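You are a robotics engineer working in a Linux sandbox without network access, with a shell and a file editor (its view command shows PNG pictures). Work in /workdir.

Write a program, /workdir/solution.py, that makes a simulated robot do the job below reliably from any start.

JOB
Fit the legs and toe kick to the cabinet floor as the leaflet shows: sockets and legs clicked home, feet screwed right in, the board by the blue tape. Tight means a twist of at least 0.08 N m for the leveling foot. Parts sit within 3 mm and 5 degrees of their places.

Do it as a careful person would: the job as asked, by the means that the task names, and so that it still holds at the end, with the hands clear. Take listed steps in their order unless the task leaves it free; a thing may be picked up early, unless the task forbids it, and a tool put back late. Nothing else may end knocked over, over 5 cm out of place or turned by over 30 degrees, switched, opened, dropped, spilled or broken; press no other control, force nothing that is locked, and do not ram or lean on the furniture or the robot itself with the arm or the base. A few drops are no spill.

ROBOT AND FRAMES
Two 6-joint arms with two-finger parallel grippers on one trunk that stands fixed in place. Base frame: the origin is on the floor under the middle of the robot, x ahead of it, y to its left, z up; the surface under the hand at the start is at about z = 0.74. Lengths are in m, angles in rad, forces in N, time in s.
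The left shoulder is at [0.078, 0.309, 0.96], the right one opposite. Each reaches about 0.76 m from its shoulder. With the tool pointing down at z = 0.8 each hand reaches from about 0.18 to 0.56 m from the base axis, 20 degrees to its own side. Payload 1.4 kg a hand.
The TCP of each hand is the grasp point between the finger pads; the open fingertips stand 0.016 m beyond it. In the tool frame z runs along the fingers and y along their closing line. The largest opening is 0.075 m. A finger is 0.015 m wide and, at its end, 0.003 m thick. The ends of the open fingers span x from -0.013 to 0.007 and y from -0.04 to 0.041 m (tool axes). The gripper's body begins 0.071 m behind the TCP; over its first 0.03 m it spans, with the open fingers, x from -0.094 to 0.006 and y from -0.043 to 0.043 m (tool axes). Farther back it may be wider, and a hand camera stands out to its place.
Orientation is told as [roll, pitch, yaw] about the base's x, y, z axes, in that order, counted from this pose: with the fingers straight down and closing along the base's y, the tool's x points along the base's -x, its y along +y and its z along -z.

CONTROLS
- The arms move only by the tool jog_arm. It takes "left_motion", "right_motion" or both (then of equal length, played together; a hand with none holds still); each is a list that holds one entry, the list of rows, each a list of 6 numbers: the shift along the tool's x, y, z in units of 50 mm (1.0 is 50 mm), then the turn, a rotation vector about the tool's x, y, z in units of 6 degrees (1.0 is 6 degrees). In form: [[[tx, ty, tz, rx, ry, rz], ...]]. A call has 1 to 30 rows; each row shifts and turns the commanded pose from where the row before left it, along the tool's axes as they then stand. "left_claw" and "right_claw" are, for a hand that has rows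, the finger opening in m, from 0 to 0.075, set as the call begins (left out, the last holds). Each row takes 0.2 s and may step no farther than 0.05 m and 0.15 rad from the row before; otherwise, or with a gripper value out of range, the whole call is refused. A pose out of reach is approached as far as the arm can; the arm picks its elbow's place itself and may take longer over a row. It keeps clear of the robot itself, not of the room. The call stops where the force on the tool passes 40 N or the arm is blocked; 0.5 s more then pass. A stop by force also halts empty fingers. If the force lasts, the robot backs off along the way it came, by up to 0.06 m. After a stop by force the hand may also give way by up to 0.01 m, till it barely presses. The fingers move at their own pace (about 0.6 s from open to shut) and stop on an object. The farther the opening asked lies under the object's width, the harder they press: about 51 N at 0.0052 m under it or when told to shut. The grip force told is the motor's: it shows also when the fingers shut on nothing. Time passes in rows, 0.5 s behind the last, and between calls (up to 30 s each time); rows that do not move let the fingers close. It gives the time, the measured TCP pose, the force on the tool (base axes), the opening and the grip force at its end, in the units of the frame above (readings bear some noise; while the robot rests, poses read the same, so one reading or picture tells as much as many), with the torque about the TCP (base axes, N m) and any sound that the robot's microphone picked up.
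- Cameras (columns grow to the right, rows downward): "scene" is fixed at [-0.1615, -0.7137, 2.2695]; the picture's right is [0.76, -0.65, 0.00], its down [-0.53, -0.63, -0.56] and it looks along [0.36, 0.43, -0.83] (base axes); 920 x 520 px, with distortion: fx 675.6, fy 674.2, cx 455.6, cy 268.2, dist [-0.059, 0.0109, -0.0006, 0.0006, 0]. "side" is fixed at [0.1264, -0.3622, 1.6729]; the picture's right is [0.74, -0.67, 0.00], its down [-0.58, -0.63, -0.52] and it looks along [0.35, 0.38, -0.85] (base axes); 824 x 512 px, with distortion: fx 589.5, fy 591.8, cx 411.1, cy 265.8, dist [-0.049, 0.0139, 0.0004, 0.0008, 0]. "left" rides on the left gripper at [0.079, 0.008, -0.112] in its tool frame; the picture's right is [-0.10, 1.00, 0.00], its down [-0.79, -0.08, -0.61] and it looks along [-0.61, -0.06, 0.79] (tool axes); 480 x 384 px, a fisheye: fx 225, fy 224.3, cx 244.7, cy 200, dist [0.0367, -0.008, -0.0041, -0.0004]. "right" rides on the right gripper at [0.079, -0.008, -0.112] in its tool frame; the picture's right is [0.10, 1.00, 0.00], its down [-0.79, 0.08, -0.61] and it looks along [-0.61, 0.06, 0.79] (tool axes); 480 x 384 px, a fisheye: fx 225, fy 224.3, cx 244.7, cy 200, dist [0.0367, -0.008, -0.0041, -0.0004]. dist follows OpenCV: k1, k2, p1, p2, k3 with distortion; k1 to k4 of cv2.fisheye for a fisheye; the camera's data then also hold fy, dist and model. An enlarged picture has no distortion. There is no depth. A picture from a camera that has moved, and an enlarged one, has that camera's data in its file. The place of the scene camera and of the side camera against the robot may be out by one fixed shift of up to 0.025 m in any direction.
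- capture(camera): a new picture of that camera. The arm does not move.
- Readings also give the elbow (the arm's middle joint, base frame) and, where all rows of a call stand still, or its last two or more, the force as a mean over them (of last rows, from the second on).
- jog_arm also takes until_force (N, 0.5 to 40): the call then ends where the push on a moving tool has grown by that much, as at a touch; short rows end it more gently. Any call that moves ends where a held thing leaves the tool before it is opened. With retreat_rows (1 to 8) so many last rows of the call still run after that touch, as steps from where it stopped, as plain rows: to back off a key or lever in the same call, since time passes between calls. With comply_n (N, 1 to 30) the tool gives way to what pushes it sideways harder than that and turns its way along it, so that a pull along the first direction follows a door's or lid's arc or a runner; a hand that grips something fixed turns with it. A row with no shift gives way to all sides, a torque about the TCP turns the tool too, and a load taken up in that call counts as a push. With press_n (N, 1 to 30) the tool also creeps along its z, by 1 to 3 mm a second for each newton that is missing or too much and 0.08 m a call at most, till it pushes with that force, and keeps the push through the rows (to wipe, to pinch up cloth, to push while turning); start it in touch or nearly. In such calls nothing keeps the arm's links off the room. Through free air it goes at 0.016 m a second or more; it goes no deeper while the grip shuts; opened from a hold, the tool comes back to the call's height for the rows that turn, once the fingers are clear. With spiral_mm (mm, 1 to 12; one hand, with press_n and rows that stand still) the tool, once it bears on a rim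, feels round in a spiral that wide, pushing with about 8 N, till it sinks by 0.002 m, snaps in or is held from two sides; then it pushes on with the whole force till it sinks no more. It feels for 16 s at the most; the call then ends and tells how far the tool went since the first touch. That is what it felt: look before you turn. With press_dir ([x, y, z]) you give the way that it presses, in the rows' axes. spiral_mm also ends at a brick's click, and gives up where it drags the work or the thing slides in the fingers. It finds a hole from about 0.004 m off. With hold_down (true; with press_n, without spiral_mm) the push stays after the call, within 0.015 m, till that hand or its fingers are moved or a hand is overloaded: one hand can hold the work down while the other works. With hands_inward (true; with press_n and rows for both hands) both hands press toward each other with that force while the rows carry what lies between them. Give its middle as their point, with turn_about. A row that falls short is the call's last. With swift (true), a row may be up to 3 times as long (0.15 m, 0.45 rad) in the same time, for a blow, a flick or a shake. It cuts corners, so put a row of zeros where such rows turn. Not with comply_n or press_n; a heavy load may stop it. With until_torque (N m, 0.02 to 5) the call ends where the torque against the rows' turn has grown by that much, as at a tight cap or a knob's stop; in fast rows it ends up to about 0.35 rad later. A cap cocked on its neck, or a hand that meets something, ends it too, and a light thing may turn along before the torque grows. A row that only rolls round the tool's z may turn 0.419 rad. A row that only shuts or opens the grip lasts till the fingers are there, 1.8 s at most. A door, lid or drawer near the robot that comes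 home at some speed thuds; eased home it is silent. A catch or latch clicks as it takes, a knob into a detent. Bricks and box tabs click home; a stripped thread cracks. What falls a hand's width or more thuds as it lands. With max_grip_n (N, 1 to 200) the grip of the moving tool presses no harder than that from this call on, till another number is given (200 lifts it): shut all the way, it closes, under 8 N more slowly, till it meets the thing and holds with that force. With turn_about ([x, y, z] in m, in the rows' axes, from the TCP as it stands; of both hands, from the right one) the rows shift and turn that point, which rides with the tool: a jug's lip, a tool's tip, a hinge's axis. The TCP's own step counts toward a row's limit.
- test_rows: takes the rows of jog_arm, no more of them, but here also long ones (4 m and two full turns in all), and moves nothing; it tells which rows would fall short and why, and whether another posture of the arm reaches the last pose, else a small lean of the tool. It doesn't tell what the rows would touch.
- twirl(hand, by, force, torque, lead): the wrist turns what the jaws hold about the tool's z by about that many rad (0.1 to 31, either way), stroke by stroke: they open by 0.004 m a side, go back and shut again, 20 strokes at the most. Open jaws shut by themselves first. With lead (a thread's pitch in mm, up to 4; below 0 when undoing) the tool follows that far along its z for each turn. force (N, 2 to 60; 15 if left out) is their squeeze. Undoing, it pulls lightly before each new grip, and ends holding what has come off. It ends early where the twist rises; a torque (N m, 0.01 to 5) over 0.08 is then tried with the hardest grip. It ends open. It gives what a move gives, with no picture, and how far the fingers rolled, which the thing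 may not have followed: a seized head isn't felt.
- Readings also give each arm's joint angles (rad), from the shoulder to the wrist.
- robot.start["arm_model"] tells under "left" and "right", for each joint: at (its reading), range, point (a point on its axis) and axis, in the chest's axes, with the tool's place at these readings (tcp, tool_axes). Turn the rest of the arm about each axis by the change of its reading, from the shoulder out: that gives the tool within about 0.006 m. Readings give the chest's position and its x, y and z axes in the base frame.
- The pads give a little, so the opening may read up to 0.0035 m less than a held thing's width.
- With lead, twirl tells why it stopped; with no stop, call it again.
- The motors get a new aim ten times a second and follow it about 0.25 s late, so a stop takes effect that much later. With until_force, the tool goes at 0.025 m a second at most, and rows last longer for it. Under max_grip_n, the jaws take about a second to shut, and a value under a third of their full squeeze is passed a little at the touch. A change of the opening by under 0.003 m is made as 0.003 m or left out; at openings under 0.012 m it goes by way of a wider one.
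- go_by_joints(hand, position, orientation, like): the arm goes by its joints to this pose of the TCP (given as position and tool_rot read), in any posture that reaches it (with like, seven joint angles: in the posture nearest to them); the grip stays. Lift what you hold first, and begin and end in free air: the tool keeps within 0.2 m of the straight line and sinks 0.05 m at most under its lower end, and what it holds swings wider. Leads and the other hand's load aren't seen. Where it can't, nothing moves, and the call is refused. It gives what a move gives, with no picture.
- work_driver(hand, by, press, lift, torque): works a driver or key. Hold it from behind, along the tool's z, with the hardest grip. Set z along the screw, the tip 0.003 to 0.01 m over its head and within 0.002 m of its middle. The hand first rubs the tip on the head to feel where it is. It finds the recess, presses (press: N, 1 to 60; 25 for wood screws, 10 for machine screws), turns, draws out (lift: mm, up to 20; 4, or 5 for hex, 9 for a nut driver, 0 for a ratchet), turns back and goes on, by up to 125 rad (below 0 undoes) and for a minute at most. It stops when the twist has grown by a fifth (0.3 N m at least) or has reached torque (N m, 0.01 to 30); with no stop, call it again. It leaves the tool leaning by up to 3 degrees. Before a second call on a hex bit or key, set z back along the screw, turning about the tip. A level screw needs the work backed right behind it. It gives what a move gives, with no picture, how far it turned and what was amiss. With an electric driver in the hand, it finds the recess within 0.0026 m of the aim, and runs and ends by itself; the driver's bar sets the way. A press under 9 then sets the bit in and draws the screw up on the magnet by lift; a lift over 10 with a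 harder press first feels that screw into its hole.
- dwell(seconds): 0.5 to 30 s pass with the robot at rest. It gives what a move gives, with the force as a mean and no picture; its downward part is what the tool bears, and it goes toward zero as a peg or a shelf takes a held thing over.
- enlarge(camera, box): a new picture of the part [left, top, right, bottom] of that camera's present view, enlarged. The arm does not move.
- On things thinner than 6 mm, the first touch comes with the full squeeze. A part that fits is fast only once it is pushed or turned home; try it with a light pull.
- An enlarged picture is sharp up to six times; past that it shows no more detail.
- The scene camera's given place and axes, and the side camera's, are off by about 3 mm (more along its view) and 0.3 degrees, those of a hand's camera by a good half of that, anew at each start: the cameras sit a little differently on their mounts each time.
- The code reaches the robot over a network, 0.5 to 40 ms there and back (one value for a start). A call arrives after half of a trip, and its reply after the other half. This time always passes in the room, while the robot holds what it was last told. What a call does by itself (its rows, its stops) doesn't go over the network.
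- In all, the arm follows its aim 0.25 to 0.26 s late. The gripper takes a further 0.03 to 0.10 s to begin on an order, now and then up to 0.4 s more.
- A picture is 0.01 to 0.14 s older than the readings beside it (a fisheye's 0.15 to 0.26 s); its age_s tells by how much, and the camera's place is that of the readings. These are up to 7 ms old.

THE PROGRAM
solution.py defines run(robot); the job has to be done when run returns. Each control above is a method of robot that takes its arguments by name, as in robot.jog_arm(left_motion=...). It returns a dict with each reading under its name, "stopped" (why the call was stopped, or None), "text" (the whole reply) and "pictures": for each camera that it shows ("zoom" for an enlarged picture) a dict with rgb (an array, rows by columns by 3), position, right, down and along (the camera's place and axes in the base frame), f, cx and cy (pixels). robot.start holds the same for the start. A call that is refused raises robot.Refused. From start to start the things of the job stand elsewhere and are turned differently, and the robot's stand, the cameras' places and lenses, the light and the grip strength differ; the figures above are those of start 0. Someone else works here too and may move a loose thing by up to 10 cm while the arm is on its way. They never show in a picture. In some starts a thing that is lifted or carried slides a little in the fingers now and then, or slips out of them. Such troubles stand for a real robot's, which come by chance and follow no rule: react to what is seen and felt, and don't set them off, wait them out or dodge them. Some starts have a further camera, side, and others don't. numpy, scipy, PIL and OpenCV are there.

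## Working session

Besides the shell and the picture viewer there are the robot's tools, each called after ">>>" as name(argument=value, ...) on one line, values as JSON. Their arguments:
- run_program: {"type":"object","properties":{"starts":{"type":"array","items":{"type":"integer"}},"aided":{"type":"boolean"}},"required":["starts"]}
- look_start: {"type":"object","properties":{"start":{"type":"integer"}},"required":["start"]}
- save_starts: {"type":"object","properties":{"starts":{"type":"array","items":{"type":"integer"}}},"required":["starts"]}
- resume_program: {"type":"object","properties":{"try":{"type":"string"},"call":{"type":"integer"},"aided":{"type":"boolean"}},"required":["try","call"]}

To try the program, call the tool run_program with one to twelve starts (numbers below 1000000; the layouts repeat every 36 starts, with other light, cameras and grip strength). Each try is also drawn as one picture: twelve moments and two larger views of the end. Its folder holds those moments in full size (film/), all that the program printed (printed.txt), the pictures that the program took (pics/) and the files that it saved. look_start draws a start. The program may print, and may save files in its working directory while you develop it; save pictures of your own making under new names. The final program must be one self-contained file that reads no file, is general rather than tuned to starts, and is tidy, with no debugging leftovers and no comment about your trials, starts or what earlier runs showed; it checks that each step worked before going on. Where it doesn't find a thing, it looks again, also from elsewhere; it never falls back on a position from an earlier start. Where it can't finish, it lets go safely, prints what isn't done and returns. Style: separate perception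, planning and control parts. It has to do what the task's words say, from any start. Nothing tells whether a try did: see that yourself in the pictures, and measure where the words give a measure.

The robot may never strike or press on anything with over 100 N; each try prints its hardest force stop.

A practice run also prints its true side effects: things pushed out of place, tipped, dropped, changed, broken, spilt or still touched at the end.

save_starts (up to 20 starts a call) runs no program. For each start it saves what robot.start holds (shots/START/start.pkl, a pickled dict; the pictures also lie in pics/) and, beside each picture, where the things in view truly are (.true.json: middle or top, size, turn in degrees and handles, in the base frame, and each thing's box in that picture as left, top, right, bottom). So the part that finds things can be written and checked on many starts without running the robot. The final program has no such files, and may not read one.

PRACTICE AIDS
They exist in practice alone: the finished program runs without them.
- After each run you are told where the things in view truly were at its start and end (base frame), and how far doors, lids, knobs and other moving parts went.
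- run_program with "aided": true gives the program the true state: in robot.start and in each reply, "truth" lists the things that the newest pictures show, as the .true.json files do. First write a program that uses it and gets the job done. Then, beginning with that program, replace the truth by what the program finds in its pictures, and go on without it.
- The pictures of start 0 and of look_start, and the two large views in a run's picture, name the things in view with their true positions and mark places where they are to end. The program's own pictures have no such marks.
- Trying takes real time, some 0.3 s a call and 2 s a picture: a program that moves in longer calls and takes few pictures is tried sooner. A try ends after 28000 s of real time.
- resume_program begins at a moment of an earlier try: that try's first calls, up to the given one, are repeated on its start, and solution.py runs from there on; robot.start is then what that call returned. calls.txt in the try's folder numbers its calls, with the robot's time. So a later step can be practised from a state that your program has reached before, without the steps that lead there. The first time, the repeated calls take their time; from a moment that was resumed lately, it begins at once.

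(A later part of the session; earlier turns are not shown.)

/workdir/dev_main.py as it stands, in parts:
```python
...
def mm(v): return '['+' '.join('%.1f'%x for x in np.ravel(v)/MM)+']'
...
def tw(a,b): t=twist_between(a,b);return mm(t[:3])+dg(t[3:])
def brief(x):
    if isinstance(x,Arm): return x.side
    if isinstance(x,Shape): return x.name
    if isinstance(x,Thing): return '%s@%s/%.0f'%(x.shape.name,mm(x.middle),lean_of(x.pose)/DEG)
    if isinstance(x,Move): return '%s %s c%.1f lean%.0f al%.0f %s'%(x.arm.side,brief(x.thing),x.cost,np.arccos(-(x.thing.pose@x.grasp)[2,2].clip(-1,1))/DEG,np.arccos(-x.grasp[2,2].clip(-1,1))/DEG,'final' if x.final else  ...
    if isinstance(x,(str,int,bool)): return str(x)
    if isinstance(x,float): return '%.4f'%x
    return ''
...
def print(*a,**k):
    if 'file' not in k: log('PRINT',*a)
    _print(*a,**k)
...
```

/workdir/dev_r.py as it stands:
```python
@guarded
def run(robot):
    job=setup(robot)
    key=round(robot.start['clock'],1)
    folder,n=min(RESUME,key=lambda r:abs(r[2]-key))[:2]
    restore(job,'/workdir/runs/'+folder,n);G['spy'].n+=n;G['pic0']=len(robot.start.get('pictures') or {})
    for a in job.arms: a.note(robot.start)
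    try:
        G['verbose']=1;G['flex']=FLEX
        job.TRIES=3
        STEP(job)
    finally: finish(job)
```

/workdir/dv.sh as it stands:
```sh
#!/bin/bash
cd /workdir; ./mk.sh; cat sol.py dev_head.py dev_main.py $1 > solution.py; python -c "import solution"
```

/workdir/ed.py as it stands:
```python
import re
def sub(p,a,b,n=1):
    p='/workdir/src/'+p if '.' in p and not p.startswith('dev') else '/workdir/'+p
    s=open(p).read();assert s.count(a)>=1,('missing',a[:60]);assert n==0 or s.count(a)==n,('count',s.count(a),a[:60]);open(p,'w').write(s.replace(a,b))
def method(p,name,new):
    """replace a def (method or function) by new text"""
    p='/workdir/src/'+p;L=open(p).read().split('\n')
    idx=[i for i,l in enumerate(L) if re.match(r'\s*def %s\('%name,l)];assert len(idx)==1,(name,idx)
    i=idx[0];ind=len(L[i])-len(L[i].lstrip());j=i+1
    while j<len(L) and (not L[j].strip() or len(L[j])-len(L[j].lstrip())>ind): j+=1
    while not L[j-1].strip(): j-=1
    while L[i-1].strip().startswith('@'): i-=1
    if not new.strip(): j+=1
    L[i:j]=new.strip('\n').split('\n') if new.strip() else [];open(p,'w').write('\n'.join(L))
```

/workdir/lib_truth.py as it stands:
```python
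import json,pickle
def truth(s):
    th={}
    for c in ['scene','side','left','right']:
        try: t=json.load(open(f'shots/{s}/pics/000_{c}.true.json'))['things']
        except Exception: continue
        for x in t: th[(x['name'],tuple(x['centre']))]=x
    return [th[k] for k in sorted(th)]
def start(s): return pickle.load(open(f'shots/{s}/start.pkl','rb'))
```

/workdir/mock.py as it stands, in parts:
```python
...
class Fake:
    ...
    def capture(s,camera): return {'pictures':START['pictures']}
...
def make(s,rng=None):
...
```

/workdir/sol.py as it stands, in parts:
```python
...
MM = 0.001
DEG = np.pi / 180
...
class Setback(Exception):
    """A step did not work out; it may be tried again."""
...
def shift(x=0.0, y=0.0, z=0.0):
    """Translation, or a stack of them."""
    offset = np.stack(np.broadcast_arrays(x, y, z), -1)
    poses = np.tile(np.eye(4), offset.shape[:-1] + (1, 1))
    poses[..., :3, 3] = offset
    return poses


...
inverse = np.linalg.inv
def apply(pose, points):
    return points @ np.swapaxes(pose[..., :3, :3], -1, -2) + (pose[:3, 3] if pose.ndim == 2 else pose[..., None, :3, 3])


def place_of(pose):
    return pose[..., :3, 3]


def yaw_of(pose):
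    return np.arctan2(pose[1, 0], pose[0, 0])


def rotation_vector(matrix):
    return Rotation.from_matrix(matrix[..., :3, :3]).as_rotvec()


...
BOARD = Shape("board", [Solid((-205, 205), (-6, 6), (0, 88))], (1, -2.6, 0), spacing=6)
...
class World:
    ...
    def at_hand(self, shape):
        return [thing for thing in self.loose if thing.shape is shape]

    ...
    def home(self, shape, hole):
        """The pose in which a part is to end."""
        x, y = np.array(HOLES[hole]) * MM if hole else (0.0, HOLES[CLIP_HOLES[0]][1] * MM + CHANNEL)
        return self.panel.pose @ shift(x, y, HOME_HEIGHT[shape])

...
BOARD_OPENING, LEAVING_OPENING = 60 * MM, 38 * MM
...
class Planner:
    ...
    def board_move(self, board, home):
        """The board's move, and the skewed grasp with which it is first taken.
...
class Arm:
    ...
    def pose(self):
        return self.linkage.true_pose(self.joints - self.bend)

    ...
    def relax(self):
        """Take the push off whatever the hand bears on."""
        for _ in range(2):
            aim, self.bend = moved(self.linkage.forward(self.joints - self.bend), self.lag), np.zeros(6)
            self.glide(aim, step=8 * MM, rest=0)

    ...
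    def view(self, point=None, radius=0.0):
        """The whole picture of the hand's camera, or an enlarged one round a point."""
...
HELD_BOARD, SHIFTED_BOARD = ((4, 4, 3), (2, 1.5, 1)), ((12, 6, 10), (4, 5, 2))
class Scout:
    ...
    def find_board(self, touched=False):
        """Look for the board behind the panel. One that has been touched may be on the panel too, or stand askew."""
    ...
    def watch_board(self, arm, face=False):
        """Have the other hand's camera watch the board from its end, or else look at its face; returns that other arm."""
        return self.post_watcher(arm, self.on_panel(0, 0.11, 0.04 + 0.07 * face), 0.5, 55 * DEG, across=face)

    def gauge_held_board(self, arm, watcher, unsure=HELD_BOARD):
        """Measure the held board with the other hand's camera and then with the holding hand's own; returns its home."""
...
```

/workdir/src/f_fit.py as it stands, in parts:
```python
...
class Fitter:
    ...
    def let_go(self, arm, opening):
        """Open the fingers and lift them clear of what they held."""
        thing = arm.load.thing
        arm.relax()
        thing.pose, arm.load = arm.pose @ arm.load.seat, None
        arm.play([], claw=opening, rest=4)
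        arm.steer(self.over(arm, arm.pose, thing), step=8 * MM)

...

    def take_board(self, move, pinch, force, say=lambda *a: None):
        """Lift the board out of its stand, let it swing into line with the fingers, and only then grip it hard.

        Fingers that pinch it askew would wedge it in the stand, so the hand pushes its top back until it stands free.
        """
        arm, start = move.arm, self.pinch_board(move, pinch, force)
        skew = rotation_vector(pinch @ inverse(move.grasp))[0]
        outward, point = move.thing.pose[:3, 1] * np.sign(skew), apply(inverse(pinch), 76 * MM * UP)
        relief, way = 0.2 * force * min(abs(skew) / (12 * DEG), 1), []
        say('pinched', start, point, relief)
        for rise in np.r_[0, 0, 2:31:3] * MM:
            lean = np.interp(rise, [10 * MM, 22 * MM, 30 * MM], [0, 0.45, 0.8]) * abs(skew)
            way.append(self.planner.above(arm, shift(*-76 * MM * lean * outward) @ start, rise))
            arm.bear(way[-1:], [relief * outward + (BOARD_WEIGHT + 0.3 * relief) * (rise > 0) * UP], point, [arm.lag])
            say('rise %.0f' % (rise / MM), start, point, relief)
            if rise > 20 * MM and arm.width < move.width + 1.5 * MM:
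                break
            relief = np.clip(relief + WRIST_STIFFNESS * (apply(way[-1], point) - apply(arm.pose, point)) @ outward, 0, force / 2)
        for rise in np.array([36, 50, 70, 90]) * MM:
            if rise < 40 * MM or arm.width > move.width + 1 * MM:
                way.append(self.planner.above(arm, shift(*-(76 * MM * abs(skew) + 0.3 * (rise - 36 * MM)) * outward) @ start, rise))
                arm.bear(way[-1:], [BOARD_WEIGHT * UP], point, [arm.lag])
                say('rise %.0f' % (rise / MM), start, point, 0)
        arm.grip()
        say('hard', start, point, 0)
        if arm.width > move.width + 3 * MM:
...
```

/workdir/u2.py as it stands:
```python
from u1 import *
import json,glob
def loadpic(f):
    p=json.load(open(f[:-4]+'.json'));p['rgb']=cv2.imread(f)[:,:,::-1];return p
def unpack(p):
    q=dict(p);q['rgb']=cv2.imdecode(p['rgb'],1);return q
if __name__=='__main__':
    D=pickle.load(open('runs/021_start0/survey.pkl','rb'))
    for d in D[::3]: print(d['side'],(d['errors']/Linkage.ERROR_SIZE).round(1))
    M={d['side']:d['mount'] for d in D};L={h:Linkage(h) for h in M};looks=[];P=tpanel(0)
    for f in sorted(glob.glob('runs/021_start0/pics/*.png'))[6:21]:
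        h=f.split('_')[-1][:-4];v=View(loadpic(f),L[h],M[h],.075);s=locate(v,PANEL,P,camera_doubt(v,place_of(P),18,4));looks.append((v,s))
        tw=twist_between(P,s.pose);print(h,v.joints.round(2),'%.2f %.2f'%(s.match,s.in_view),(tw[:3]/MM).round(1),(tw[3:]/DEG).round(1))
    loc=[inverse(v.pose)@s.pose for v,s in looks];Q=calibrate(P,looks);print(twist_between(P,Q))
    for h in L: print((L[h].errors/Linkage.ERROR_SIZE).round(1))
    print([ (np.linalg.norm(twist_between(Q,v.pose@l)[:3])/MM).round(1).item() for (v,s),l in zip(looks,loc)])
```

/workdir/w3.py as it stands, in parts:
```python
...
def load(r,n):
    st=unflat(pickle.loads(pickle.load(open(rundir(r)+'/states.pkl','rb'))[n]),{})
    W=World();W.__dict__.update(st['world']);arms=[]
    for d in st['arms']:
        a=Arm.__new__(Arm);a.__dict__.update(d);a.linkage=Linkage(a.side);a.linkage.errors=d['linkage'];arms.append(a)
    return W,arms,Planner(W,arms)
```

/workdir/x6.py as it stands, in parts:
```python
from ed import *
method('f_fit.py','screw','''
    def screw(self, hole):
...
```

```bash
cd /workdir; cat dev_head.py dev_main.py; cat mock.py; cat runs/046*/printed.txt | tail -22
```

```text
# ---------------------------------------------------------------- dev
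import pickle,time,sys,traceback
np.set_printoptions(precision=4,suppress=True,linewidth=200)
class Spy:
    def __init__(s,robot):
        s.r=robot;s.start=robot.start;s.Refused=robot.Refused;s.n=0;s.truth=robot.start.get('truth');s.clock=robot.start.get('clock',0);s.pic=None;s.npic=0;s.last=None
    def __getattr__(s,name):
        f=getattr(s.r,name)
        def g(**k):
            assert s.n<G.get('cap',3000),'cap';r=f(**k);s.n+=1;s.clock=r.get('clock',s.clock);s.last=r
            if r.get('pictures'): s.pic=list(r['pictures'].values())[0];s.truth=r.get('truth');s.npic+=1
            return r
        return g
def packed(p):
    q=dict(p);q['rgb']=cv2.imencode('.jpg',np.asarray(p['rgb'],np.uint8),[cv2.IMWRITE_JPEG_QUALITY,97,cv2.IMWRITE_JPEG_SAMPLING_FACTOR,cv2.IMWRITE_JPEG_SAMPLING_FACTOR_444])[1];return q
def guarded(f):
    def g(robot):
        try: f(robot)
        except Exception as e:
            tb=traceback.extract_tb(e.__traceback__);print('CRASH',repr(e),[(t.name,t.lineno) for t in tb[-4:]])
    return g

import io,functools,os
LOG=open('log.txt','w');G={}
def log(*a):
    s=G.get('spy');print('%4d %6.1f'%((s.n,s.clock) if s else (0,0)),*a,file=LOG,flush=True)
def mm(v): return '['+' '.join('%.1f'%x for x in np.ravel(v)/MM)+']'
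def dg(v): return '['+' '.join('%.1f'%x for x in np.ravel(v)/DEG)+']'
def tw(a,b): t=twist_between(a,b);return mm(t[:3])+dg(t[3:])
def brief(x):
    if isinstance(x,Arm): return x.side
    if isinstance(x,Shape): return x.name
    if isinstance(x,Thing): return '%s@%s/%.0f'%(x.shape.name,mm(x.middle),lean_of(x.pose)/DEG)
    if isinstance(x,Move): return '%s %s c%.1f lean%.0f al%.0f %s'%(x.arm.side,brief(x.thing),x.cost,np.arccos(-(x.thing.pose@x.grasp)[2,2].clip(-1,1))/DEG,np.arccos(-x.grasp[2,2].clip(-1,1))/DEG,'final' if x.final else 'stage'+mm(place_of(x.goal)))
    if isinstance(x,(str,int,bool)): return str(x)
    if isinstance(x,float): return '%.4f'%x
    return ''
def trace(cls,name,after=None,before=True):
    f=getattr(cls,name)
    @functools.wraps(f)
    def g(self,*a,**k):
        if before: log(name,*[b for b in map(brief,a) if b])
        r=f(self,*a,**k)
        if after:
            t=after(self,r,*a)
            if t: log('   ',name,'>',t)
        return r
    setattr(cls,name,g)
SHAPES={s.name:s for s in (CLIP_RING,CLIP_CHANNEL,PANEL,SOCKET,LEG,FOOT,CLIP,BOARD,LEAFLET,RACK,ROBOT_BEAM,HAND,LINK)}
class Pk(pickle.Pickler):
    def persistent_id(s,o):
        if isinstance(o,Shape): return o.name
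        if isinstance(o,Spy): return 'spy'
        if isinstance(o,View) : return 'view'
class Up(pickle.Unpickler):
    def persistent_load(s,i): return G['spy'] if i=='spy' else None if i=='view' else SHAPES[i]
    def find_class(s,m,n): return globals()[n] if n in globals() and m.split('.')[0] not in('numpy','builtins') else super().find_class(m,n)
def state(job):
    return dict(world=job.world.__dict__,arms=[{**a.__dict__,'linkage':a.linkage.errors} for a in job.arms])
def flat(o):
    if isinstance(o,(Thing,Load)):
        if id(o) not in flat.seen: flat.seen[id(o)]=('OBJ',type(o).__name__,id(o),{k:flat(v) for k,v in o.__dict__.items()})
        return flat.seen[id(o)]
    if isinstance(o,Shape): return ('SHAPE',o.name)
    if isinstance(o,(Spy,View)): return None
    if isinstance(o,dict): return ('DICT',[(flat(k),flat(v)) for k,v in o.items()])
    if isinstance(o,list): return [flat(v) for v in o]
    if isinstance(o,tuple): return ('TUP',[flat(v) for v in o])
    return o
def unflat(o,seen):
    if isinstance(o,list): return [unflat(v,seen) for v in o]
    if not isinstance(o,tuple): return o
    if o[0]=='SHAPE': return SHAPES[o[1]]
    if o[0]=='DICT': return {unflat(k,seen):unflat(v,seen) for k,v in o[1]}
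    if o[0]=='TUP': return tuple(unflat(v,seen) for v in o[1])
    if o[2] not in seen: seen[o[2]]=globals()[o[1]](**{k:unflat(v,seen) for k,v in o[3].items()})
    return seen[o[2]]
STATES={};CALLS=[]
def checkpoint(job,tag=''):
    flat.seen={};STATES[G['spy'].n]=pickle.dumps(flat(state(job)));pickle.dump(STATES,open('states.pkl','wb'));log('CHECKPOINT',tag)
def restore(job,folder,n):
    st=unflat(pickle.loads(pickle.load(open(folder+'/states.pkl','rb'))[n]),{})
    job.world.__dict__.update(st['world'])
    for a,d in zip(job.arms,st['arms']):
        a.linkage.errors=d['linkage']
        for k in d:
            if k not in('robot','linkage','lens'): setattr(a,k,d[k])
_cap=Spy.__getattr__
def _spy(s,name):
    g=_cap(s,name)
    def h(**k):
        r=g(**k)
        if name in('capture','enlarge'): s.cam=k['camera']
        elif r.get('stopped') or r.get('heard'): log('      !',str(r.get('stopped'))[15:75],'|',r.get('heard'),[r.get(h+'_force') for h in('left','right') if h+'_motion' in k] if r.get('heard') else '')
        if name=='jog_arm' and 'job' in G:
            a=[a for a in G['job'].arms if a.side+'_motion' in k][0];CALLS.append((s.n,a.side,a.aim,k,{x:y for x,y in r.items() if x.startswith(a.side) or x in('stopped','heard')},sys._getframe(3).f_code.co_name))
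        return r
    return h
Spy.__getattr__=_spy
def pic(): return '#%d'%(G['spy'].npic+G.get('pic0',0))
VIEWS=[]
_locate=locate
def locate(view,shape,guess,cov,others=()):
    s=_locate(view,shape,guess,cov,others)
    if G.get('verbose'):
        log('      see',pic(),shape.name,'m%.2f d%.2f v%.2f'%(s.match,s.detail,s.in_view),tw(guess@shift(*shape.middle),s.pose@shift(*shape.middle)))
        VIEWS.append(dict(n=G['spy'].n,pic=G['spy'].npic+G.get('pic0',0),side='left' if view.linkage.sense<0 else 'right',errors=view.linkage.errors.copy(),mount=view.mount,width=[a.width for a in G['job'].arms if a.linkage is view.linkage][0],shape=shape.name,guess=guess.copy(),cov=cov,pose=s.pose.copy(),others=[(o.shape.name,o.pose.copy()) for o in others]))
    return s
_print=print
def print(*a,**k):
    if 'file' not in k: log('PRINT',*a)
    _print(*a,**k)
def tru(job,hole,names=('leveling foot','cabinet leg','leg socket','toe kick clip')):
    T=G['spy'].truth
    if not T: return ''
    T=T['things'] if isinstance(T,dict) else T
    f=[t for t in T if t['name']=='cabinet floor']
    if f: G['tp']=f[0]
    f=G.get('tp')
    if not f: return ''
    P=shift(*f['centre'][:2],PANEL_Z)@turn('z',f['yaw']*DEG);out=[]
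    for t in T:
        p=apply(inverse(P),np.array(t['centre']))/MM
        if hole is None:
            if t['name']=='toe kick board': out.append('board%s t%s y%.0f'%(mm(p*MM),t['tilt'],wrap((t['yaw']-f['yaw'])*DEG)/DEG))
        elif t['name'] in names and np.hypot(*(p[:2]-HOLES[hole]))<25:
            out.append('%s(%.0f %.0f %.0f t%s y%.0f)'%(t['name'].split()[-1],*(p[:2]-HOLES[hole]),p[2],t['tilt'],wrap((t['yaw']-f['yaw'])*DEG)/DEG))
    return ' T:'+' '.join(out)
def true_seat(arm):
    T=G['spy'].truth
    if not T or not arm.load: return ''
    T=T['things'] if isinstance(T,dict) else T
    th=arm.load.thing;c=[t for t in T if t['name'].split()[-1]==th.shape.name]
    if not c: return ''
    t=min(c,key=lambda t:np.linalg.norm(t['centre']-th.middle))
    return ' T%s t%s/%.0f'%(mm(t['centre']-th.middle),t['tilt'],lean_of(th.pose)/DEG)
def setup(robot):
    spy=G['spy']=Spy(robot);job=G['job']=Job(spy)
    for n in('take','press_again','set_down','rake','pull_panel','insert','screw','let_go','back_off','put_aside','take_board','insert_board','tighten_with_clip','straighten','lift_off'):
        if hasattr(Fitter,n): trace(Fitter,n)
    trace(Fitter,'stroke',lambda s,r,c,hole,*a:'%.0f tw %.2f add %.2f'%(s.world.turned[hole]/DEG,c.twists[-1],c.added_twist),False)
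    trace(Fitter,'foot_height',lambda s,r,arm,hole,*a:'h %.1f off%s'%(r/MM,mm(apply(inverse(s.world.home(FOOT,hole)),s.world.fitted[FOOT,hole].middle)[:2]))+tru(job,hole),False)
    trace(Fitter,'leave',None)
    trace(Scout,'height_of_fitted',lambda s,r,arm,shape,hole,*a:'' if shape is FOOT else 'h %s'%(r and round(r/MM,1))+tru(job,hole),False)
    trace(Arm,'unwind')
    trace(Crank,'miss',lambda s,r,*a:'@%.0f '%(s.angle/DEG)+mm(r[:3])+dg(r[3:]),False)
    trace(Crank,'swing',lambda s,r,*a:s.push and '@%.0f F%s T%s'%(s.angle/DEG,s.arm.force.round(0),s.arm.torque),False)
    def after_go(s,r,depth,force=0,*a):
        t='%.1f/%.0fN%s d %.1f off%s F%s T%s'%(depth/MM,force,' wig' if a else '',s.depth/MM,tw(shift(*s.depth*s.down)@s.start@shift(*s.point),s.arm.pose@shift(*s.point)),s.arm.force.round(0),s.arm.torque)
        if G.get('flex') and force>=10:
            v=s.arm.view();W=job.world;g=W.panel.pose;x=_locate(v,PANEL,g,camera_doubt(v,place_of(g),5,1.5),job.scout.in_the_way(s.arm))
            true=g@inverse(x.pose)@s.arm.linkage.true_pose(s.arm.joints);t+=' cam'+tw(s.arm.pose,true)
            G.setdefault('FLEX',[]).append((s.arm.side,s.arm.linkage.errors.copy(),s.arm.joints,true,s.arm.force,s.arm.torque,force,x.match,s.point));pickle.dump(G['FLEX'],open('flex.pkl','wb'))
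        return t
    trace(Plunge,'go',after_go,False)
    trace(Fitter,'close_in',lambda s,r,arm,th,g,*a:tw(th.pose@g,arm.pose),False)
    trace(Scout,'gauge',lambda s,r,arm,hole,*a:tw(spun_like(r,arm.load.thing.pose) if arm.load.thing.shape.round else r,arm.load.thing.pose)+' rl%.1f'%(lean_of(r,s.world.panel.pose)/DEG)+tru(job,hole),False)
    f4=Scout.sight_load
    def sight_load(s,arm,margin,*a):
        old=arm.load.seat.copy();r=f4(s,arm,margin,*a);mid=shift(*arm.load.thing.shape.middle)
        if not r or np.abs(old-arm.load.seat).max()>1e-6: log('   seat',margin,r,tw(old@mid,arm.load.seat@mid),true_seat(arm))
        return r
    Scout.sight_load=sight_load
    trace(Scout,'check_panel',lambda s,r:mm(place_of(s.world.panel.pose))+'%.1f'%(yaw_of(s.world.panel.pose)/DEG),False)
    trace(Arm,'grip',lambda s,r,*a:'w %.1f'%(s.width/MM),False)
    for n in('find_missing','learn_ends','find_board','find_panel','check_panel'): trace(Scout,n,lambda s,r,*a:'',n!='learn_ends')
    f=Job.bring
    def bring(self,shape,hole,*a):
        checkpoint(self,'%s %s'%(shape.name,hole));return f(self,shape,hole,*a)
    Job.bring=bring
    trace(Scout,'clip_turn',lambda s,r,w,hole:('None' if r is None else '%.1f'%(r/DEG))+' @%.0f'%(s.world.turned[hole]/DEG)+tru(job,hole,('toe kick clip','leveling foot')),False)
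    trace(Scout,'post_watcher',lambda s,r,arm,p,*a:mm(apply(inverse(s.world.panel.pose),place_of(r.pose@r.mount))),False)
    trace(Scout,'gauge_board',lambda s,r,b,*a:tw(np.eye(4),inverse(s.world.home(BOARD,None))@b.pose)+tru(job,None) if b in s.world.fitted.values() else '',False)
    trace(Scout,'gauge_held_board',lambda s,r,arm,*w:tw(np.eye(4),inverse(r)@arm.load.thing.pose)+' F'+str(arm.force.round(0))+tru(job,None),False)
    def after_fb(s,r,*a):
        return tw(np.eye(4),inverse(s.world.panel.pose)@r.pose)+tru(job,None)
    trace(Scout,'find_board',after_fb,False)
    f3=Job.fit_board
    def fit_board(self,*a): checkpoint(job,'board');return f3(self,*a)
    Job.fit_board=fit_board
    f2=Fitter.screw
    def screw(self,*a): checkpoint(job,'screw');return f2(self,*a)
    Fitter.screw=screw
    return job
def finish(job):
    checkpoint(job,'end');pickle.dump(VIEWS,open('views.pkl','wb'));pickle.dump(CALLS,open('calls.pkl','wb'))
    _print('t %.0f n %d fitted %d'%(G['spy'].clock,G['spy'].n,len(job.world.fitted)))
# kinematic mock: python mock.py "[layouts]" [verbose]
import sys,os,types,pickle,time
os.environ['OMP_NUM_THREADS']='1'
from lib_truth import truth
src=open('/workdir/sol.py').read()
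M=types.ModuleType('m');sys.modules['m']=M;exec(compile(src,'sol.py','exec'),M.__dict__)
from m import *
np.set_printoptions(precision=3,suppress=True,linewidth=200)
SH={'leg socket':SOCKET,'cabinet leg':LEG,'leveling foot':FOOT,'toe kick clip':CLIP,'toe kick board':BOARD}
START=pickle.load(open('/workdir/shots/0/start.pkl','rb'))
class Fake:
    Refused=KeyError
    def __init__(s):
        s.start=START;s.t=0;s.n=0;s.pics=0;s.arms={}
    def capture(s,camera): return {'pictures':START['pictures']}
    def jog_arm(s,**k):
        h='left' if 'left_motion' in k else 'right';a=s.arms[h];T=a.aim.copy();rows=k[h+'_motion'][0];assert len(rows)<=30
        for r in rows:
            assert np.linalg.norm(r[:3])<=1.0001 and np.linalg.norm(r[3:])*6*DEG<=.15
            S=shift(*np.array(r[:3])*.05);S[:3,:3]=Rotation.from_rotvec(np.array(r[3:])*6*DEG).as_matrix();T=T@S
        q=np.clip(a.linkage.backward(T),Linkage.LOW,Linkage.HIGH);T=a.linkage.forward(q);s.t+=.2*len(rows)+.5;s.n+=1
        return {h+'_position':T[:3,3],h+'_tool_rot':Rotation.from_matrix((T@FINGERS_DOWN)[:3,:3]).as_euler('xyz'),h+'_force':[0,0,0],h+'_wrist_torque':[0,0,0],h+'_width':k.get(h+'_claw',a.width),'stopped':None}
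def view(s,point=None,radius=0):
    s.robot.pics+=1;v=types.SimpleNamespace(linkage=s.linkage,pose=s.linkage.camera_pose(s.joints,s.mount));v.eye=place_of(v.pose);return v
Arm.view=view
def press(s,*a,**k): s.arm.clicks+=1
Plunge.press=press
_grip=Arm.grip
WID=[.04]
_pb=Fitter.pinch_board
def pb(s,*a): WID[0]=.0119;return _pb(s,*a)
Fitter.pinch_board=pb
_sz=Fitter.seize
def sz(s,*a): WID[0]=.04;return _sz(s,*a)
Fitter.seize=sz
Scout.board_is_home=lambda s,b,e:s.gauge_left_board(b,e) is not None
def grip(s,*a): _grip(s,*a);s.width=WID[0]
Arm.grip=grip;Arm.holds=lambda s,w:s.width==WID[0]
M.locate=lambda v,sh,g,c,o=():Sighting(g.copy(),doubt(.2,.1),1,1,1)
M.refine=lambda v,sh,p,g,c,o=():Sighting(g.copy(),doubt(.2,.1),1,1,1)
def ct(s,w,h): return wrap(2*DEG-max(0,s.world.turned[h]-1085*DEG))
Scout.clip_turn=ct
_h=Scout.height_of_fitted
def hf(s,arm,shape,hole,*a,**k):
    if shape is FOOT: s.world.fitted[shape,hole].pose=s.world.home(shape,hole)@shift(0,0,max(0,.009*(1-s.world.turned[hole]/(6*np.pi))))
    return _h(s,arm,shape,hole,*a,**k)
Scout.height_of_fitted=hf
Crank.added_twist=property(lambda s:.2*(s.height==0 and len(s.twists)>28 or s.push==0 and s.height==0))
LOST=[]
_lose=World.lose
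def lose(s,t): t.shape is BOARD or LOST.append(t);_lose(s,t)
Scout.find_board=lambda s,touched=0:s.world.at_hand(BOARD)[0]
World.lose=lose
def fm(s,*a,**k):
    s.world.loose+=LOST;LOST.clear();s.world.last_seen=None
Scout.find_missing=fm;Scout.look_into=lambda *a:None
LINE=[]
def note(cls,name,f):
    g=getattr(cls,name)
    def h(s,*a,**k):
        LINE.append(f(s,*a));return g(s,*a,**k)
    setattr(cls,name,h)
ang=lambda T:np.arccos(-T[2,2].clip(-1,1))/DEG
note(Fitter,'take',lambda s,m:m.thing.shape.name[0].upper()+m.arm.side[0]+('%.0f'%ang(m.grasp) if m.final else '%.0f'%ang(m.thing.pose@m.grasp)+('_' if m.goal[2,2]<.5 else '^')))
note(Fitter,'rake',lambda s,t,a,tool,d:'RAKE-%s%s%.0f/%.0f'%(t.shape.name,a.side[0],ang(tool),np.linalg.norm(d)/MM))
note(Fitter,'take_board',lambda s,m,g,f:'B%s x%.0f p%.0f sk%.0f ln%.0f'%(m.arm.side[0],m.grasp[0,3]/MM,ang(m.grasp),np.linalg.norm(rotation_vector(g@inverse(m.grasp)))/DEG,np.arccos(m.goal[2,2].clip(-1,1))/DEG))
note(Fitter,'pull_panel',lambda s,a,tool,d:'Pull%s%.0f/%.0f'%(a.side[0],ang(tool),np.linalg.norm(d)/MM))
Scout.check_panel=lambda s:None
_st=Planner.stroke
def st(s,f):
    a,g,sw=r=_st(s,f);LINE.append('(%s%.0f/%.0f)'%(a.side[0],ang(g),sw/DEG));return r
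Planner.stroke=st
M.print=lambda *a:LINE.append('<<'+' '.join(map(str,a))+'>>')
def make(s,rng=None):
    r=Fake();job=Job(r);r.arms={a.side:a for a in job.arms};W=job.world;W.ground=TABLE_Z;T=truth(s)
    f=[t for t in T if t['name']=='cabinet floor'][0];W.panel=Thing(PANEL,shift(*f['centre'][:2],PANEL_Z)@turn('z',f['yaw']*DEG))
    for t in T:
        if t['name'] in SH:
            sh=SH[t['name']];tilt=min(sh.rests,key=lambda a:abs(lean_of(a)-t['tilt']*DEG));tilt=sh.rests[np.random.randint(1,4) if t['centre'][0]>.5 else 3] if sh is CLIP and os.environ.get('FLIP') else tilt;W.loose.append(Thing(sh,sh.resting(np.array(t['centre']),TABLE_Z,tilt,t['yaw']*DEG)))
            if sh is BOARD: W.fixtures.append(Thing(LEAFLET,W.loose[-1].pose@shift({5:-.08,34:-.08,0:.047,7:.09}.get(s,0),.06,0)@LEAFLET_LEAN))
    rack=find_rack(W.panel,W.at_hand(SOCKET))
    if rack is not None: W.fixtures+=[Thing(RACK,rack),Thing(RACK,rack@shift(RACK_SPAN,0,0))]
    if rng is not None:
        for a in job.arms: L=a.linkage;L.errors=rng.normal(size=17)*Linkage.ERROR_SIZE*.9;L.errors[8:11]=0;L.errors[8:11]=place_of(L.forward(L.USUAL)-L.true_pose(L.USUAL))
    return job
if __name__=='__main__':
  for s in eval(sys.argv[1]):
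    t0=time.time();LINE.clear();job=make(s,np.random.default_rng(s+int(sys.argv[3])) if len(sys.argv)>3 else None);job.TRIES=3
    job.persist(job.make_room);job.work();job.persist(job.withdraw)
    L=LINE if len(sys.argv)>2 and sys.argv[2]=='1' else [x for x in LINE if x[0] in'<BP' or 'RAKE' in x]
    print(s,'fit',len(job.world.fitted),'n%d t%.0f'%(job.arms[0].robot.n,job.arms[0].robot.t),*L,'%.0fs'%(time.time()-t0),flush=True)
left board@[670.9 121.8 783.7]/0 c10.7 lean20 al20 final skew 30 along -2 ['668 120 784 t0 y-90 [ 0 88]']
pinched 4.0N [3.6 -4.8 0.0] w19.9 Fz2 666 119 784 t5 y-90 [ 0 89]
rise 0 4.0N [1.5 -4.2 0.2] w19.6 Fz2 665 119 784 t5 y-90 [ 0 89]
rise 0 4.8N [1.7 -3.9 0.3] w19.6 Fz4 665 119 784 t5 y-90 [ 0 89]
rise 2 5.5N [1.8 -2.5 1.4] w19.9 Fz-4 666 119 785 t4 y-90 [ 0 89]
rise 5 5.9N [1.8 -1.7 4.7] w19.9 Fz-3 667 119 787 t3 y-90 [ 2 93]
rise 8 6.2N [1.7 -1.5 5.4] w19.9 Fz-5 667 119 787 t3 y-90 [ 2 93]
rise 11 6.5N [1.5 -2.5 9.6] w19.8 Fz-5 666 119 791 t4 y-90 [ 5 97]
rise 14 6.7N [1.5 -3.2 15.9] w19.6 Fz-5 666 120 796 t4 y-90 [  8 104]
rise 17 6.2N [2.2 -6.0 20.1] w18.8 Fz-5 665 120 799 t6 y-90 [  9 110]
rise 20 5.4N [2.0 -9.4 22.5] w18.1 Fz-5 663 120 801 t8 y-90 [ 11 112]
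rise 23 4.4N [1.7 -13.6 25.7] w16.7 Fz-4 662 120 804 t12 y-91 [ 12 115]
rise 26 3.3N [0.8 -20.9 26.7] w14.8 Fz-4 658 120 805 t18 y-91 [ 16 114]
rise 29 2.6N [-0.1 -20.7 34.1] w12.0 Fz-3 669 121 815 t32 y-88 [ 32 117]
rise 36 0.0N [-0.3 -39.0 33.1] w12.0 Fz-3 650 124 812 t30 y-88 [ 28 117]
hard 0.0N [-0.6 -39.7 32.8] w11.8 Fz-3 649 125 812 t29 y-88 [ 27 117]
seat [-3.5 -0.9 7.9][0.8 -1.3 0.3]
t 498 n 299 fitted 12
```

```bash
cd /workdir; cat > e2.py <<'EOF'
from ed import *
sub('f_fit.py','''            if rise > 20 * MM and arm.width < move.width + 1.5 * MM:
                break
''','''            self.check_pinch(arm)
            if rise > 20 * MM and arm.width < move.width + 1.5 * MM:
                break
''')
sub('f_fit.py','''    def take_board(self''','''    def check_pinch(self, arm):
        if arm.width < arm.load.width / 2:
            arm.relax()
            self.let_go(arm, BOARD_OPENING)
            raise Setback("the fingers slid off the board")

    def take_board(self''')
EOF
python e2.py; cat > dev_x.py <<'EOF'
RESUME=[('039_start28',251,439.1),('039_start10',235,370.1),('039_start15',228,337.6),('039_start5',238,377.3)]
FLEX=False
def tb():
    G['spy'].capture(camera='scene');T=G['spy'].truth;T=T['things'] if isinstance(T,dict) else T
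    return [('%.0f %.0f %.0f t%d y%d %s'%(*np.array(t['centre'])/MM,t['tilt'],t['yaw'],(np.array(t['foot_top_z'])/MM-740).round().astype(int))) for t in T if t['name']=='toe kick board']
def STEP(job):
    G['verbose']=0;F,S,W=job.fitter,job.scout,job.world
    for force in (32,45):
        move,pinch=job.planner.board_move(S.find_board(),W.home(BOARD,None));arm=move.arm
        print(force,brief(move),'skew %.0f along %.0f'%(rotation_vector(pinch@inverse(move.grasp))[0]/DEG,move.grasp[0,3]/MM),tb())
        def say(tag,start,point,relief):
            print(tag,'%.1fN'%relief,mm((apply(arm.pose,point)-apply(start,point))@W.panel.pose[:3,:3]),'w%.1f'%(arm.width/MM),'g%.0f'%G['spy'].last.get(arm.side+'_gripper_force',-1),'Fz%.0f'%arm.force[2],*tb())
            if tag=='pinched': arm.view()
        try: F.take_board(move,pinch,force,say)
        except Setback as e: print(e);continue
        old=arm.load.seat.copy();S.gauge_held_board(arm,S.watch_board(arm,face=True),SHIFTED_BOARD);print('seat',tw(old@shift(0,0,.076),arm.load.seat@shift(0,0,.076)))
        break
EOF
cat dev_f.py dev_x.py dev_r.py > dev_y.py; ./dv.sh dev_y.py
```

```text
(no output)
```

>>> resume_program(try="039_start10", call=235, aided=true)

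```text
start 10: the program ran to its end; ended at 486 s after 81 calls; force stops 0; side effects: none; picture: runs/048_start10/film.png
truly, at the start (base frame, m): cabinet floor middle [0.479, 0.01, 0.749], turned -94.0 degrees; toe kick clip middle [0.37, -0.42, 0.755], turned 125.0 degrees; toe kick clip middle [0.63, -0.323, 0.755], turned -83.0 degrees; toe kick board middle [0.668, 0.02, 0.784], turned -90.0 degrees; leg socket middle [0.373, 0.288, 0.763], turned -90.0 degrees; cabinet leg middle [0.385, 0.361, 0.756], turned -176.0 degrees; leveling foot middle [0.495, -0.326, 0.759], turned -34.0 degrees; leg socket middle [0.458, 0.288, 0.763], turned -90.0 degrees; cabinet leg middle [0.463, 0.35, 0.78], turned -84.0 degrees; leveling foot middle [0.457, -0.248, 0.759], turned -90.0 degrees; leg socket middle [0.543, 0.288, 0.763], turned -90.0 degrees; cabinet leg middle [0.549, 0.392, 0.756], turned -39.0 degrees; leveling foot middle [0.727, -0.411, 0.759], turned 170.0 degrees; leg socket middle [0.628, 0.288, 0.763], turned -90.0 degrees; cabinet leg middle [0.648, 0.373, 0.78], turned -96.0 degrees; leveling foot middle [0.471, -0.42, 0.759], turned 48.0 degrees
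truly, at the end (base frame, m): cabinet floor middle [0.447, 0.011, 0.749], turned -95.0 degrees; toe kick clip middle [0.524, -0.151, 0.778], turned -94.0 degrees; toe kick clip middle [0.548, 0.159, 0.779], turned -97.0 degrees; toe kick board middle [0.669, 0.025, 0.784], turned -90.0 degrees; leg socket middle [0.536, 0.159, 0.767], turned 164.0 degrees; cabinet leg middle [0.385, 0.361, 0.756], turned -176.0 degrees; leveling foot middle [0.495, -0.326, 0.759], turned -34.0 degrees; leg socket middle [0.458, 0.288, 0.763], turned -90.0 degrees; cabinet leg middle [0.463, 0.35, 0.78], turned -84.0 degrees; leveling foot middle [0.457, -0.248, 0.759], turned -90.0 degrees; leg socket middle [0.512, -0.15, 0.767], turned -134.0 degrees; cabinet leg middle [0.549, 0.392, 0.756], turned -39.0 degrees; leveling foot middle [0.727, -0.411, 0.759], turned 170.0 degrees; leg socket middle [0.628, 0.288, 0.763], turned -90.0 degrees; cabinet leg middle [0.648, 0.373, 0.78], turned -96.0 degrees; leveling foot middle [0.471, -0.42, 0.759], turned 48.0 degrees
32 right board@[671.0 18.1 783.9]/0 c10.5 lean40 al40 final skew 30 along 37 ['668 20 784 t0 y-90 [ 0 88]']
pinched 6.4N [-2.0 -7.1 -0.1] w19.5 g32 Fz3 665 21 784 t5 y-90 [ 0 89]
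rise 0 6.4N [0.8 -4.3 0.1] w19.5 g31 Fz5 665 21 784 t5 y-90 [ 0 89]
rise 0 7.2N [0.6 -4.0 -0.2] w19.5 g32 Fz6 665 21 784 t5 y-90 [ 0 89]
rise 2 7.9N [1.3 -3.7 0.5] w19.1 g31 Fz-7 665 21 784 t5 y-90 [ 0 89]
rise 5 8.6N [0.7 -3.4 3.5] w19.1 g30 Fz-6 665 22 786 t5 y-90 [ 0 92]
rise 8 9.2N [-1.0 -9.0 3.2] w17.9 g32 Fz-3 664 22 788 t6 y-90 [ 1 95]
rise 11 10.8N [-2.4 50.1 72.3] w0.0 g43 Fz-1 667 21 784 t1 y-90 [ 0 88]
the fingers slid off the board
45 right board@[671.4 19.9 783.9]/0 c11.2 lean20 al20 final skew 30 along 62 ['668 21 784 t0 y-90 [ 0 88]']
pinched 9.0N [0.0 -2.2 -2.1] w21.5 g40 Fz1 665 21 784 t5 y-90 [ 0 89]
rise 0 9.0N [2.0 1.4 -3.0] w21.1 g39 Fz1 665 21 784 t5 y-90 [ 0 89]
rise 0 8.8N [2.0 1.3 -2.8] w21.1 g39 Fz4 665 21 784 t5 y-90 [ 0 89]
rise 2 8.6N [1.9 1.1 -2.0] w21.1 g39 Fz-6 665 21 784 t5 y-90 [ 0 89]
rise 5 8.4N [1.6 1.3 -1.1] w21.1 g40 Fz-8 665 21 784 t5 y-90 [ 0 89]
rise 8 8.2N [1.6 1.4 0.2] w21.1 g38 Fz-10 665 21 785 t5 y-90 [ 0 89]
rise 11 7.9N [1.3 1.1 2.2] w21.1 g38 Fz-9 665 22 786 t5 y-90 [ 0 92]
rise 14 7.5N [-1.1 -2.6 13.3] w19.5 g42 Fz-6 664 23 792 t6 y-90 [  0 104]
rise 17 6.8N [-1.0 -3.6 15.3] w19.9 g43 Fz-7 664 23 792 t6 y-90 [  0 104]
rise 20 5.6N [-0.9 -5.8 21.7] w17.2 g46 Fz-6 664 23 792 t6 y-90 [  0 105]
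rise 23 3.9N [-6.0 5.1 45.0] w0.0 g42 Fz-1 668 25 784 t0 y-90 [ 0 88]
the fingers slid off the board
t 486 n 316 fitted 12
```

```bash
cd /workdir; for d in runs/039_* runs/04[0-4]_* runs/038_* runs/037_*; do n=$(grep -c "take_board" $d/log.txt 2>/dev/null); [ "$n" != "0" ] && [ -n "$n" ] && { echo -n "$d: "; grep -E "take_board|slipped|stand\.|grip >" $d/log.txt | awk '/take_board/{f=1} f' | sed -E 's/^ *[0-9]+ +[0-9.]+ +//; s/take_board (.)[a-z]* board@\[([0-9]+)[^ ]* ([-0-9]+)[^]]*\][^ ]* c[^ ]* lean([0-9]+) al[0-9]+ final/|\1 \2,\3 p\4/; s/grip > w //; s/PRINT Setback: the board//' | head -9 | tr '\n' ' '; echo; }; done | cut -c1-210
```

```text
runs/039_start0: |l 668,139 p20 18.7 11.8 12.0 11.8 12.0 11.8 12.0 11.8 
runs/039_start1: |l 570,219 p0 12.1 11.7 11.9 11.7 11.9 11.7 11.9 11.7 
runs/039_start10: |r 671,18 p40 20.3 0.0  slipped out of the hand. |r 689,24 p40 |r 690,23 p40 |r 689,22 p40 
runs/039_start11: |l 570,281 p0 12.2 11.9 11.9 11.6 11.9 11.6 11.9 11.6 
runs/039_start15: |l 672,167 p20 19.0 11.7 13.4 12.1 13.4 11.9 13.9 12.1 
runs/039_start18: |l 669,117 p20 18.7 11.5 11.8 11.7 11.8 11.7 11.8 11.7 
runs/039_start23: |l 696,147 p20 11.8 11.8 12.0 11.8 12.0 11.8 12.0 11.8 
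runs/039_start27: |l 698,7 p40 11.6 11.3 11.6 11.1 11.9 11.3 11.9 11.3 
runs/039_start28: |l 670,122 p20 19.8 0.0  slipped out of the hand. |l 686,92 p20 28.5 11.8 12.0 11.6 
runs/039_start5: |l 669,117 p20 17.3 11.6 11.9 11.6 0.0 0.0  slipped out of the hand. |l 604,129 p20 
runs/039_start6: |l 521,168 p0 11.9 11.5 11.9 11.5 11.9 11.5 11.9 11.5 
runs/044_start36: |l 668,138 p20 12 19.8 18.0 18.9 17.7 21.1 20.1 20.1 18.0 
runs/044_start37: |l 571,220 p0 12 12.4 11.8 11.6 12.0 11.6 12.0 11.6 12.0 
runs/044_start38: |l 571,70 p20 12 12.2 11.9 11.6 11.9 11.6 11.9 11.6 11.9 
runs/044_start39: |l 569,68 p20 12 12.6 11.7 11.7 11.9 11.7 11.9 11.7 11.9 
runs/044_start40: |l 559,161 p10 12 12.3 11.8 11.8 11.8 11.8 11.8 11.8 11.8 
runs/044_start41: |l 668,116 p20 12 18.4 19.4 18.4 19.1 18.4 19.4 16.6 19.4 
runs/044_start42: |l 520,169 p0 12 11.9 11.9 11.7 11.9 11.7 11.9 11.7 11.9 
runs/044_start46: |r 671,19 p40 12 24.4 24.4 23.7 20.0 20.5 20.7 24.4 24.4 
runs/044_start47: |l 570,281 p10 12 12.4 11.8 11.7 11.8 11.7 11.8 11.7 11.8 
runs/044_start51: |l 673,166 p20 12 21.1 18.5 21.3 17.7 21.1 19.8 19.2 22.1 
runs/044_start54: |l 667,119 p20 12 18.2 17.2 16.7 18.7 18.9 |l 668,120 p20 20 17.0 16.0 
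runs/044_start64: |l 673,121 p20 12 21.8 19.0 21.1 19.4 20.1 22.4 23.5 19.7 
```

```bash
cd /workdir; cat > x45.py <<'EOF'
from mock import *
for s in range(36):
    job=make(s);W=job.world;P=job.planner;b=W.at_hand(BOARD)[0]
    print(s,(b.middle/MM).round(),round(yaw_of(b.pose)/DEG),(place_of(W.panel.pose)/MM).round()[:2],round(yaw_of(W.panel.pose)/DEG),end=' | ' if s%2==0 else '\n')
EOF
python x45.py; python w0.py 048_start10 "[1,2,3,4,5,6,7,8]" 4 400 2>&1 | tail -2; ls runs/048_start10/pics | head -30
```

```text
0 [667. 138. 784.] -90 [462. 115.] -92 | 1 [568. 220. 784.] -90 [369. 237.] -89
2 [568.  70. 784.] -90 [366.  84.] -88 | 3 [568.  70. 784.] -90 [383.  55.] -87
4 [568. 170. 784.] -90 [377. 174.] -96 | 5 [668. 120. 784.] -90 [465. 119.] -90
6 [518. 170. 784.] -90 [335. 173.] -87 | 7 [506. 563. 784.] -39 [379. 379.] -44
8 [618. 170. 784.] -90 [425. 168.] -97 | 9 [568.  70. 784.] -90 [376.  76.] -93
10 [668.  20. 784.] -90 [479.  10.] -94 | 11 [567. 281. 784.] -90 [380. 276.] -89
12 [618. 170. 784.] -90 [435. 168.] -90 | 13 [568.  70. 784.] -90 [367.  72.] -89
14 [568. 220. 784.] -90 [375. 202.] -92 | 15 [668. 170. 784.] -90 [496. 189.] -91
16 [568.  70. 784.] -90 [371.  66.] -87 | 17 [352. 593. 784.] -45 [223. 473.] -43
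18 [668. 120. 784.] -90 [493. 105.] -89 | 19 [646.  95. 784.] -90 [431.  75.] -89
20 [618. 170. 784.] -90 [434. 180.] -93 | 21 [668.  70. 784.] -90 [474.  74.] -94
22 [618.  70. 784.] -90 [421.  59.] -89 | 23 [693. 147. 784.] -90 [471. 154.] -94
24 [618.  70. 784.] -90 [438.  51.] -90 | 25 [518. 220. 784.] -90 [343. 208.] -89
26 [518.  70. 784.] -90 [339.  66.] -93 | 27 [695.  10. 784.] -90 [493.  21.] -89
28 [668. 120. 784.] -90 [483. 116.] -89 | 29 [613. 147. 784.] -89 [395. 113.] -90
30 [568. 170. 784.] -90 [369. 162.] -89 | 31 [568.  70. 784.] -90 [349.  85.] -91
32 [568. 220. 784.] -90 [358. 203.] -88 | 33 [568. 120. 784.] -90 [382. 101.] -92
34 [568. 270. 784.] -90 [384. 281.] -94 | 35 [618.  70. 784.] -90 [431.  76.] -84
272_zoom.json
272_zoom.png
273_left.json
273_left.png
274_right.json
274_right.png
278_left.json
278_left.png
279_scene.json
279_scene.png
283_right.json
283_right.png
285_right.json
285_right.png
287_right.json
287_right.png
289_right.json
289_right.png
292_right.json
292_right.png
294_scene.json
294_scene.png
295_right.json
295_right.png
297_scene.json
297_scene.png
299_scene.json
299_scene.png
301_scene.json
301_scene.png
```

```bash
cd /workdir; ls shots | tr '\n' ' '; ls shots/23 shots/23/pics 2>/dev/null; grep -E "take_board|grip >|find_board >|PRINT|!" runs/039_start23/log.txt | tail -32 | head -14
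```

```text
0 1 10 108 11 12 13 14 15 16 17 18 19 2 20 21 22 23 24 25 26 27 28 29 3 30 31 32 33 34 35 36 37 4 5 6 7 72 8 9 shots/23:
pics
start.pkl

shots/23/pics:
000_left.json
000_left.png
000_left.true.json
000_right.json
000_right.png
000_right.true.json
000_scene.json
000_scene.png
000_scene.true.json
000_side.json
000_side.png
000_side.true.json
 163  262.0     grip > w 48.6
 178  280.5       ! 9 (left hand): the force on the tool changed by as much as w | None 
 204  338.5     grip > w 48.5
 212  349.4       ! 5 (right hand): the force on the tool changed by as much as  | None 
 222  362.8     grip > w 50.0
 252  405.6     find_board > [-10.1 250.9 -17.9][0.1 -0.0 4.4] T:board[-12.9 250.8 26.0] t0 y5
 252  405.6 take_board left board@[696.6 147.6 784.1]/0 c12.6 lean20 al20 final
 257  415.7       ! 1 (left hand): the held thing left the tool; the commanded p | None 
 257  415.7     grip > w 11.8
 265  427.0     grip > w 11.8
 311  482.6     grip > w 12.0
 312  484.1     grip > w 11.8
 330  506.0     grip > w 12.0
 331  507.5     grip > w 11.8
```

```bash
cd /workdir; python - <<'EOF'
from PIL import Image
import json
ims=[]
for s in (23,27,19,10):
    T=json.load(open(f'shots/{s}/pics/000_scene.true.json'));T=T['things'] if isinstance(T,dict) else T
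    b=[t for t in T if t['name']=='toe kick board'][0];print(s,{k:b[k] for k in b if k!='name'})
    x0,y0,x1,y1=b['box'] if 'box' in b else b['box_px']
    im=Image.open(f'shots/{s}/pics/000_scene.png').convert('RGB');cx,cy=(x0+x1)/2,(y0+y1)/2
    ims.append(im.crop((int(cx-110),int(cy-90),int(cx+110),int(cy+90))).resize((660,540),Image.LANCZOS))
o=Image.new('RGB',(1320,1080))
for i,im in enumerate(ims): o.paste(im,(i%2*660,i//2*540))
o.save('v/a.png')
EOF
```

```text
23 {'centre': [0.693, 0.147, 0.784], 'size': [0.41, 0.012, 0.088], 'yaw': -90.0, 'tilt': 0, 'foot_top_z': [0.74, 0.828], 'box': [293, 223, 386, 395]}
27 {'centre': [0.695, 0.01, 0.784], 'size': [0.41, 0.012, 0.088], 'yaw': -90.0, 'tilt': 0, 'foot_top_z': [0.74, 0.828], 'box': [466, 133, 598, 268]}
19 {'centre': [0.646, 0.095, 0.784], 'size': [0.41, 0.012, 0.088], 'yaw': -90.0, 'tilt': 0, 'foot_top_z': [0.74, 0.828], 'box': [450, 164, 551, 276]}
10 {'centre': [0.668, 0.02, 0.784], 'size': [0.41, 0.012, 0.088], 'yaw': -90.0, 'tilt': 0, 'foot_top_z': [0.74, 0.828], 'box': [329, 241, 476, 422]}
```

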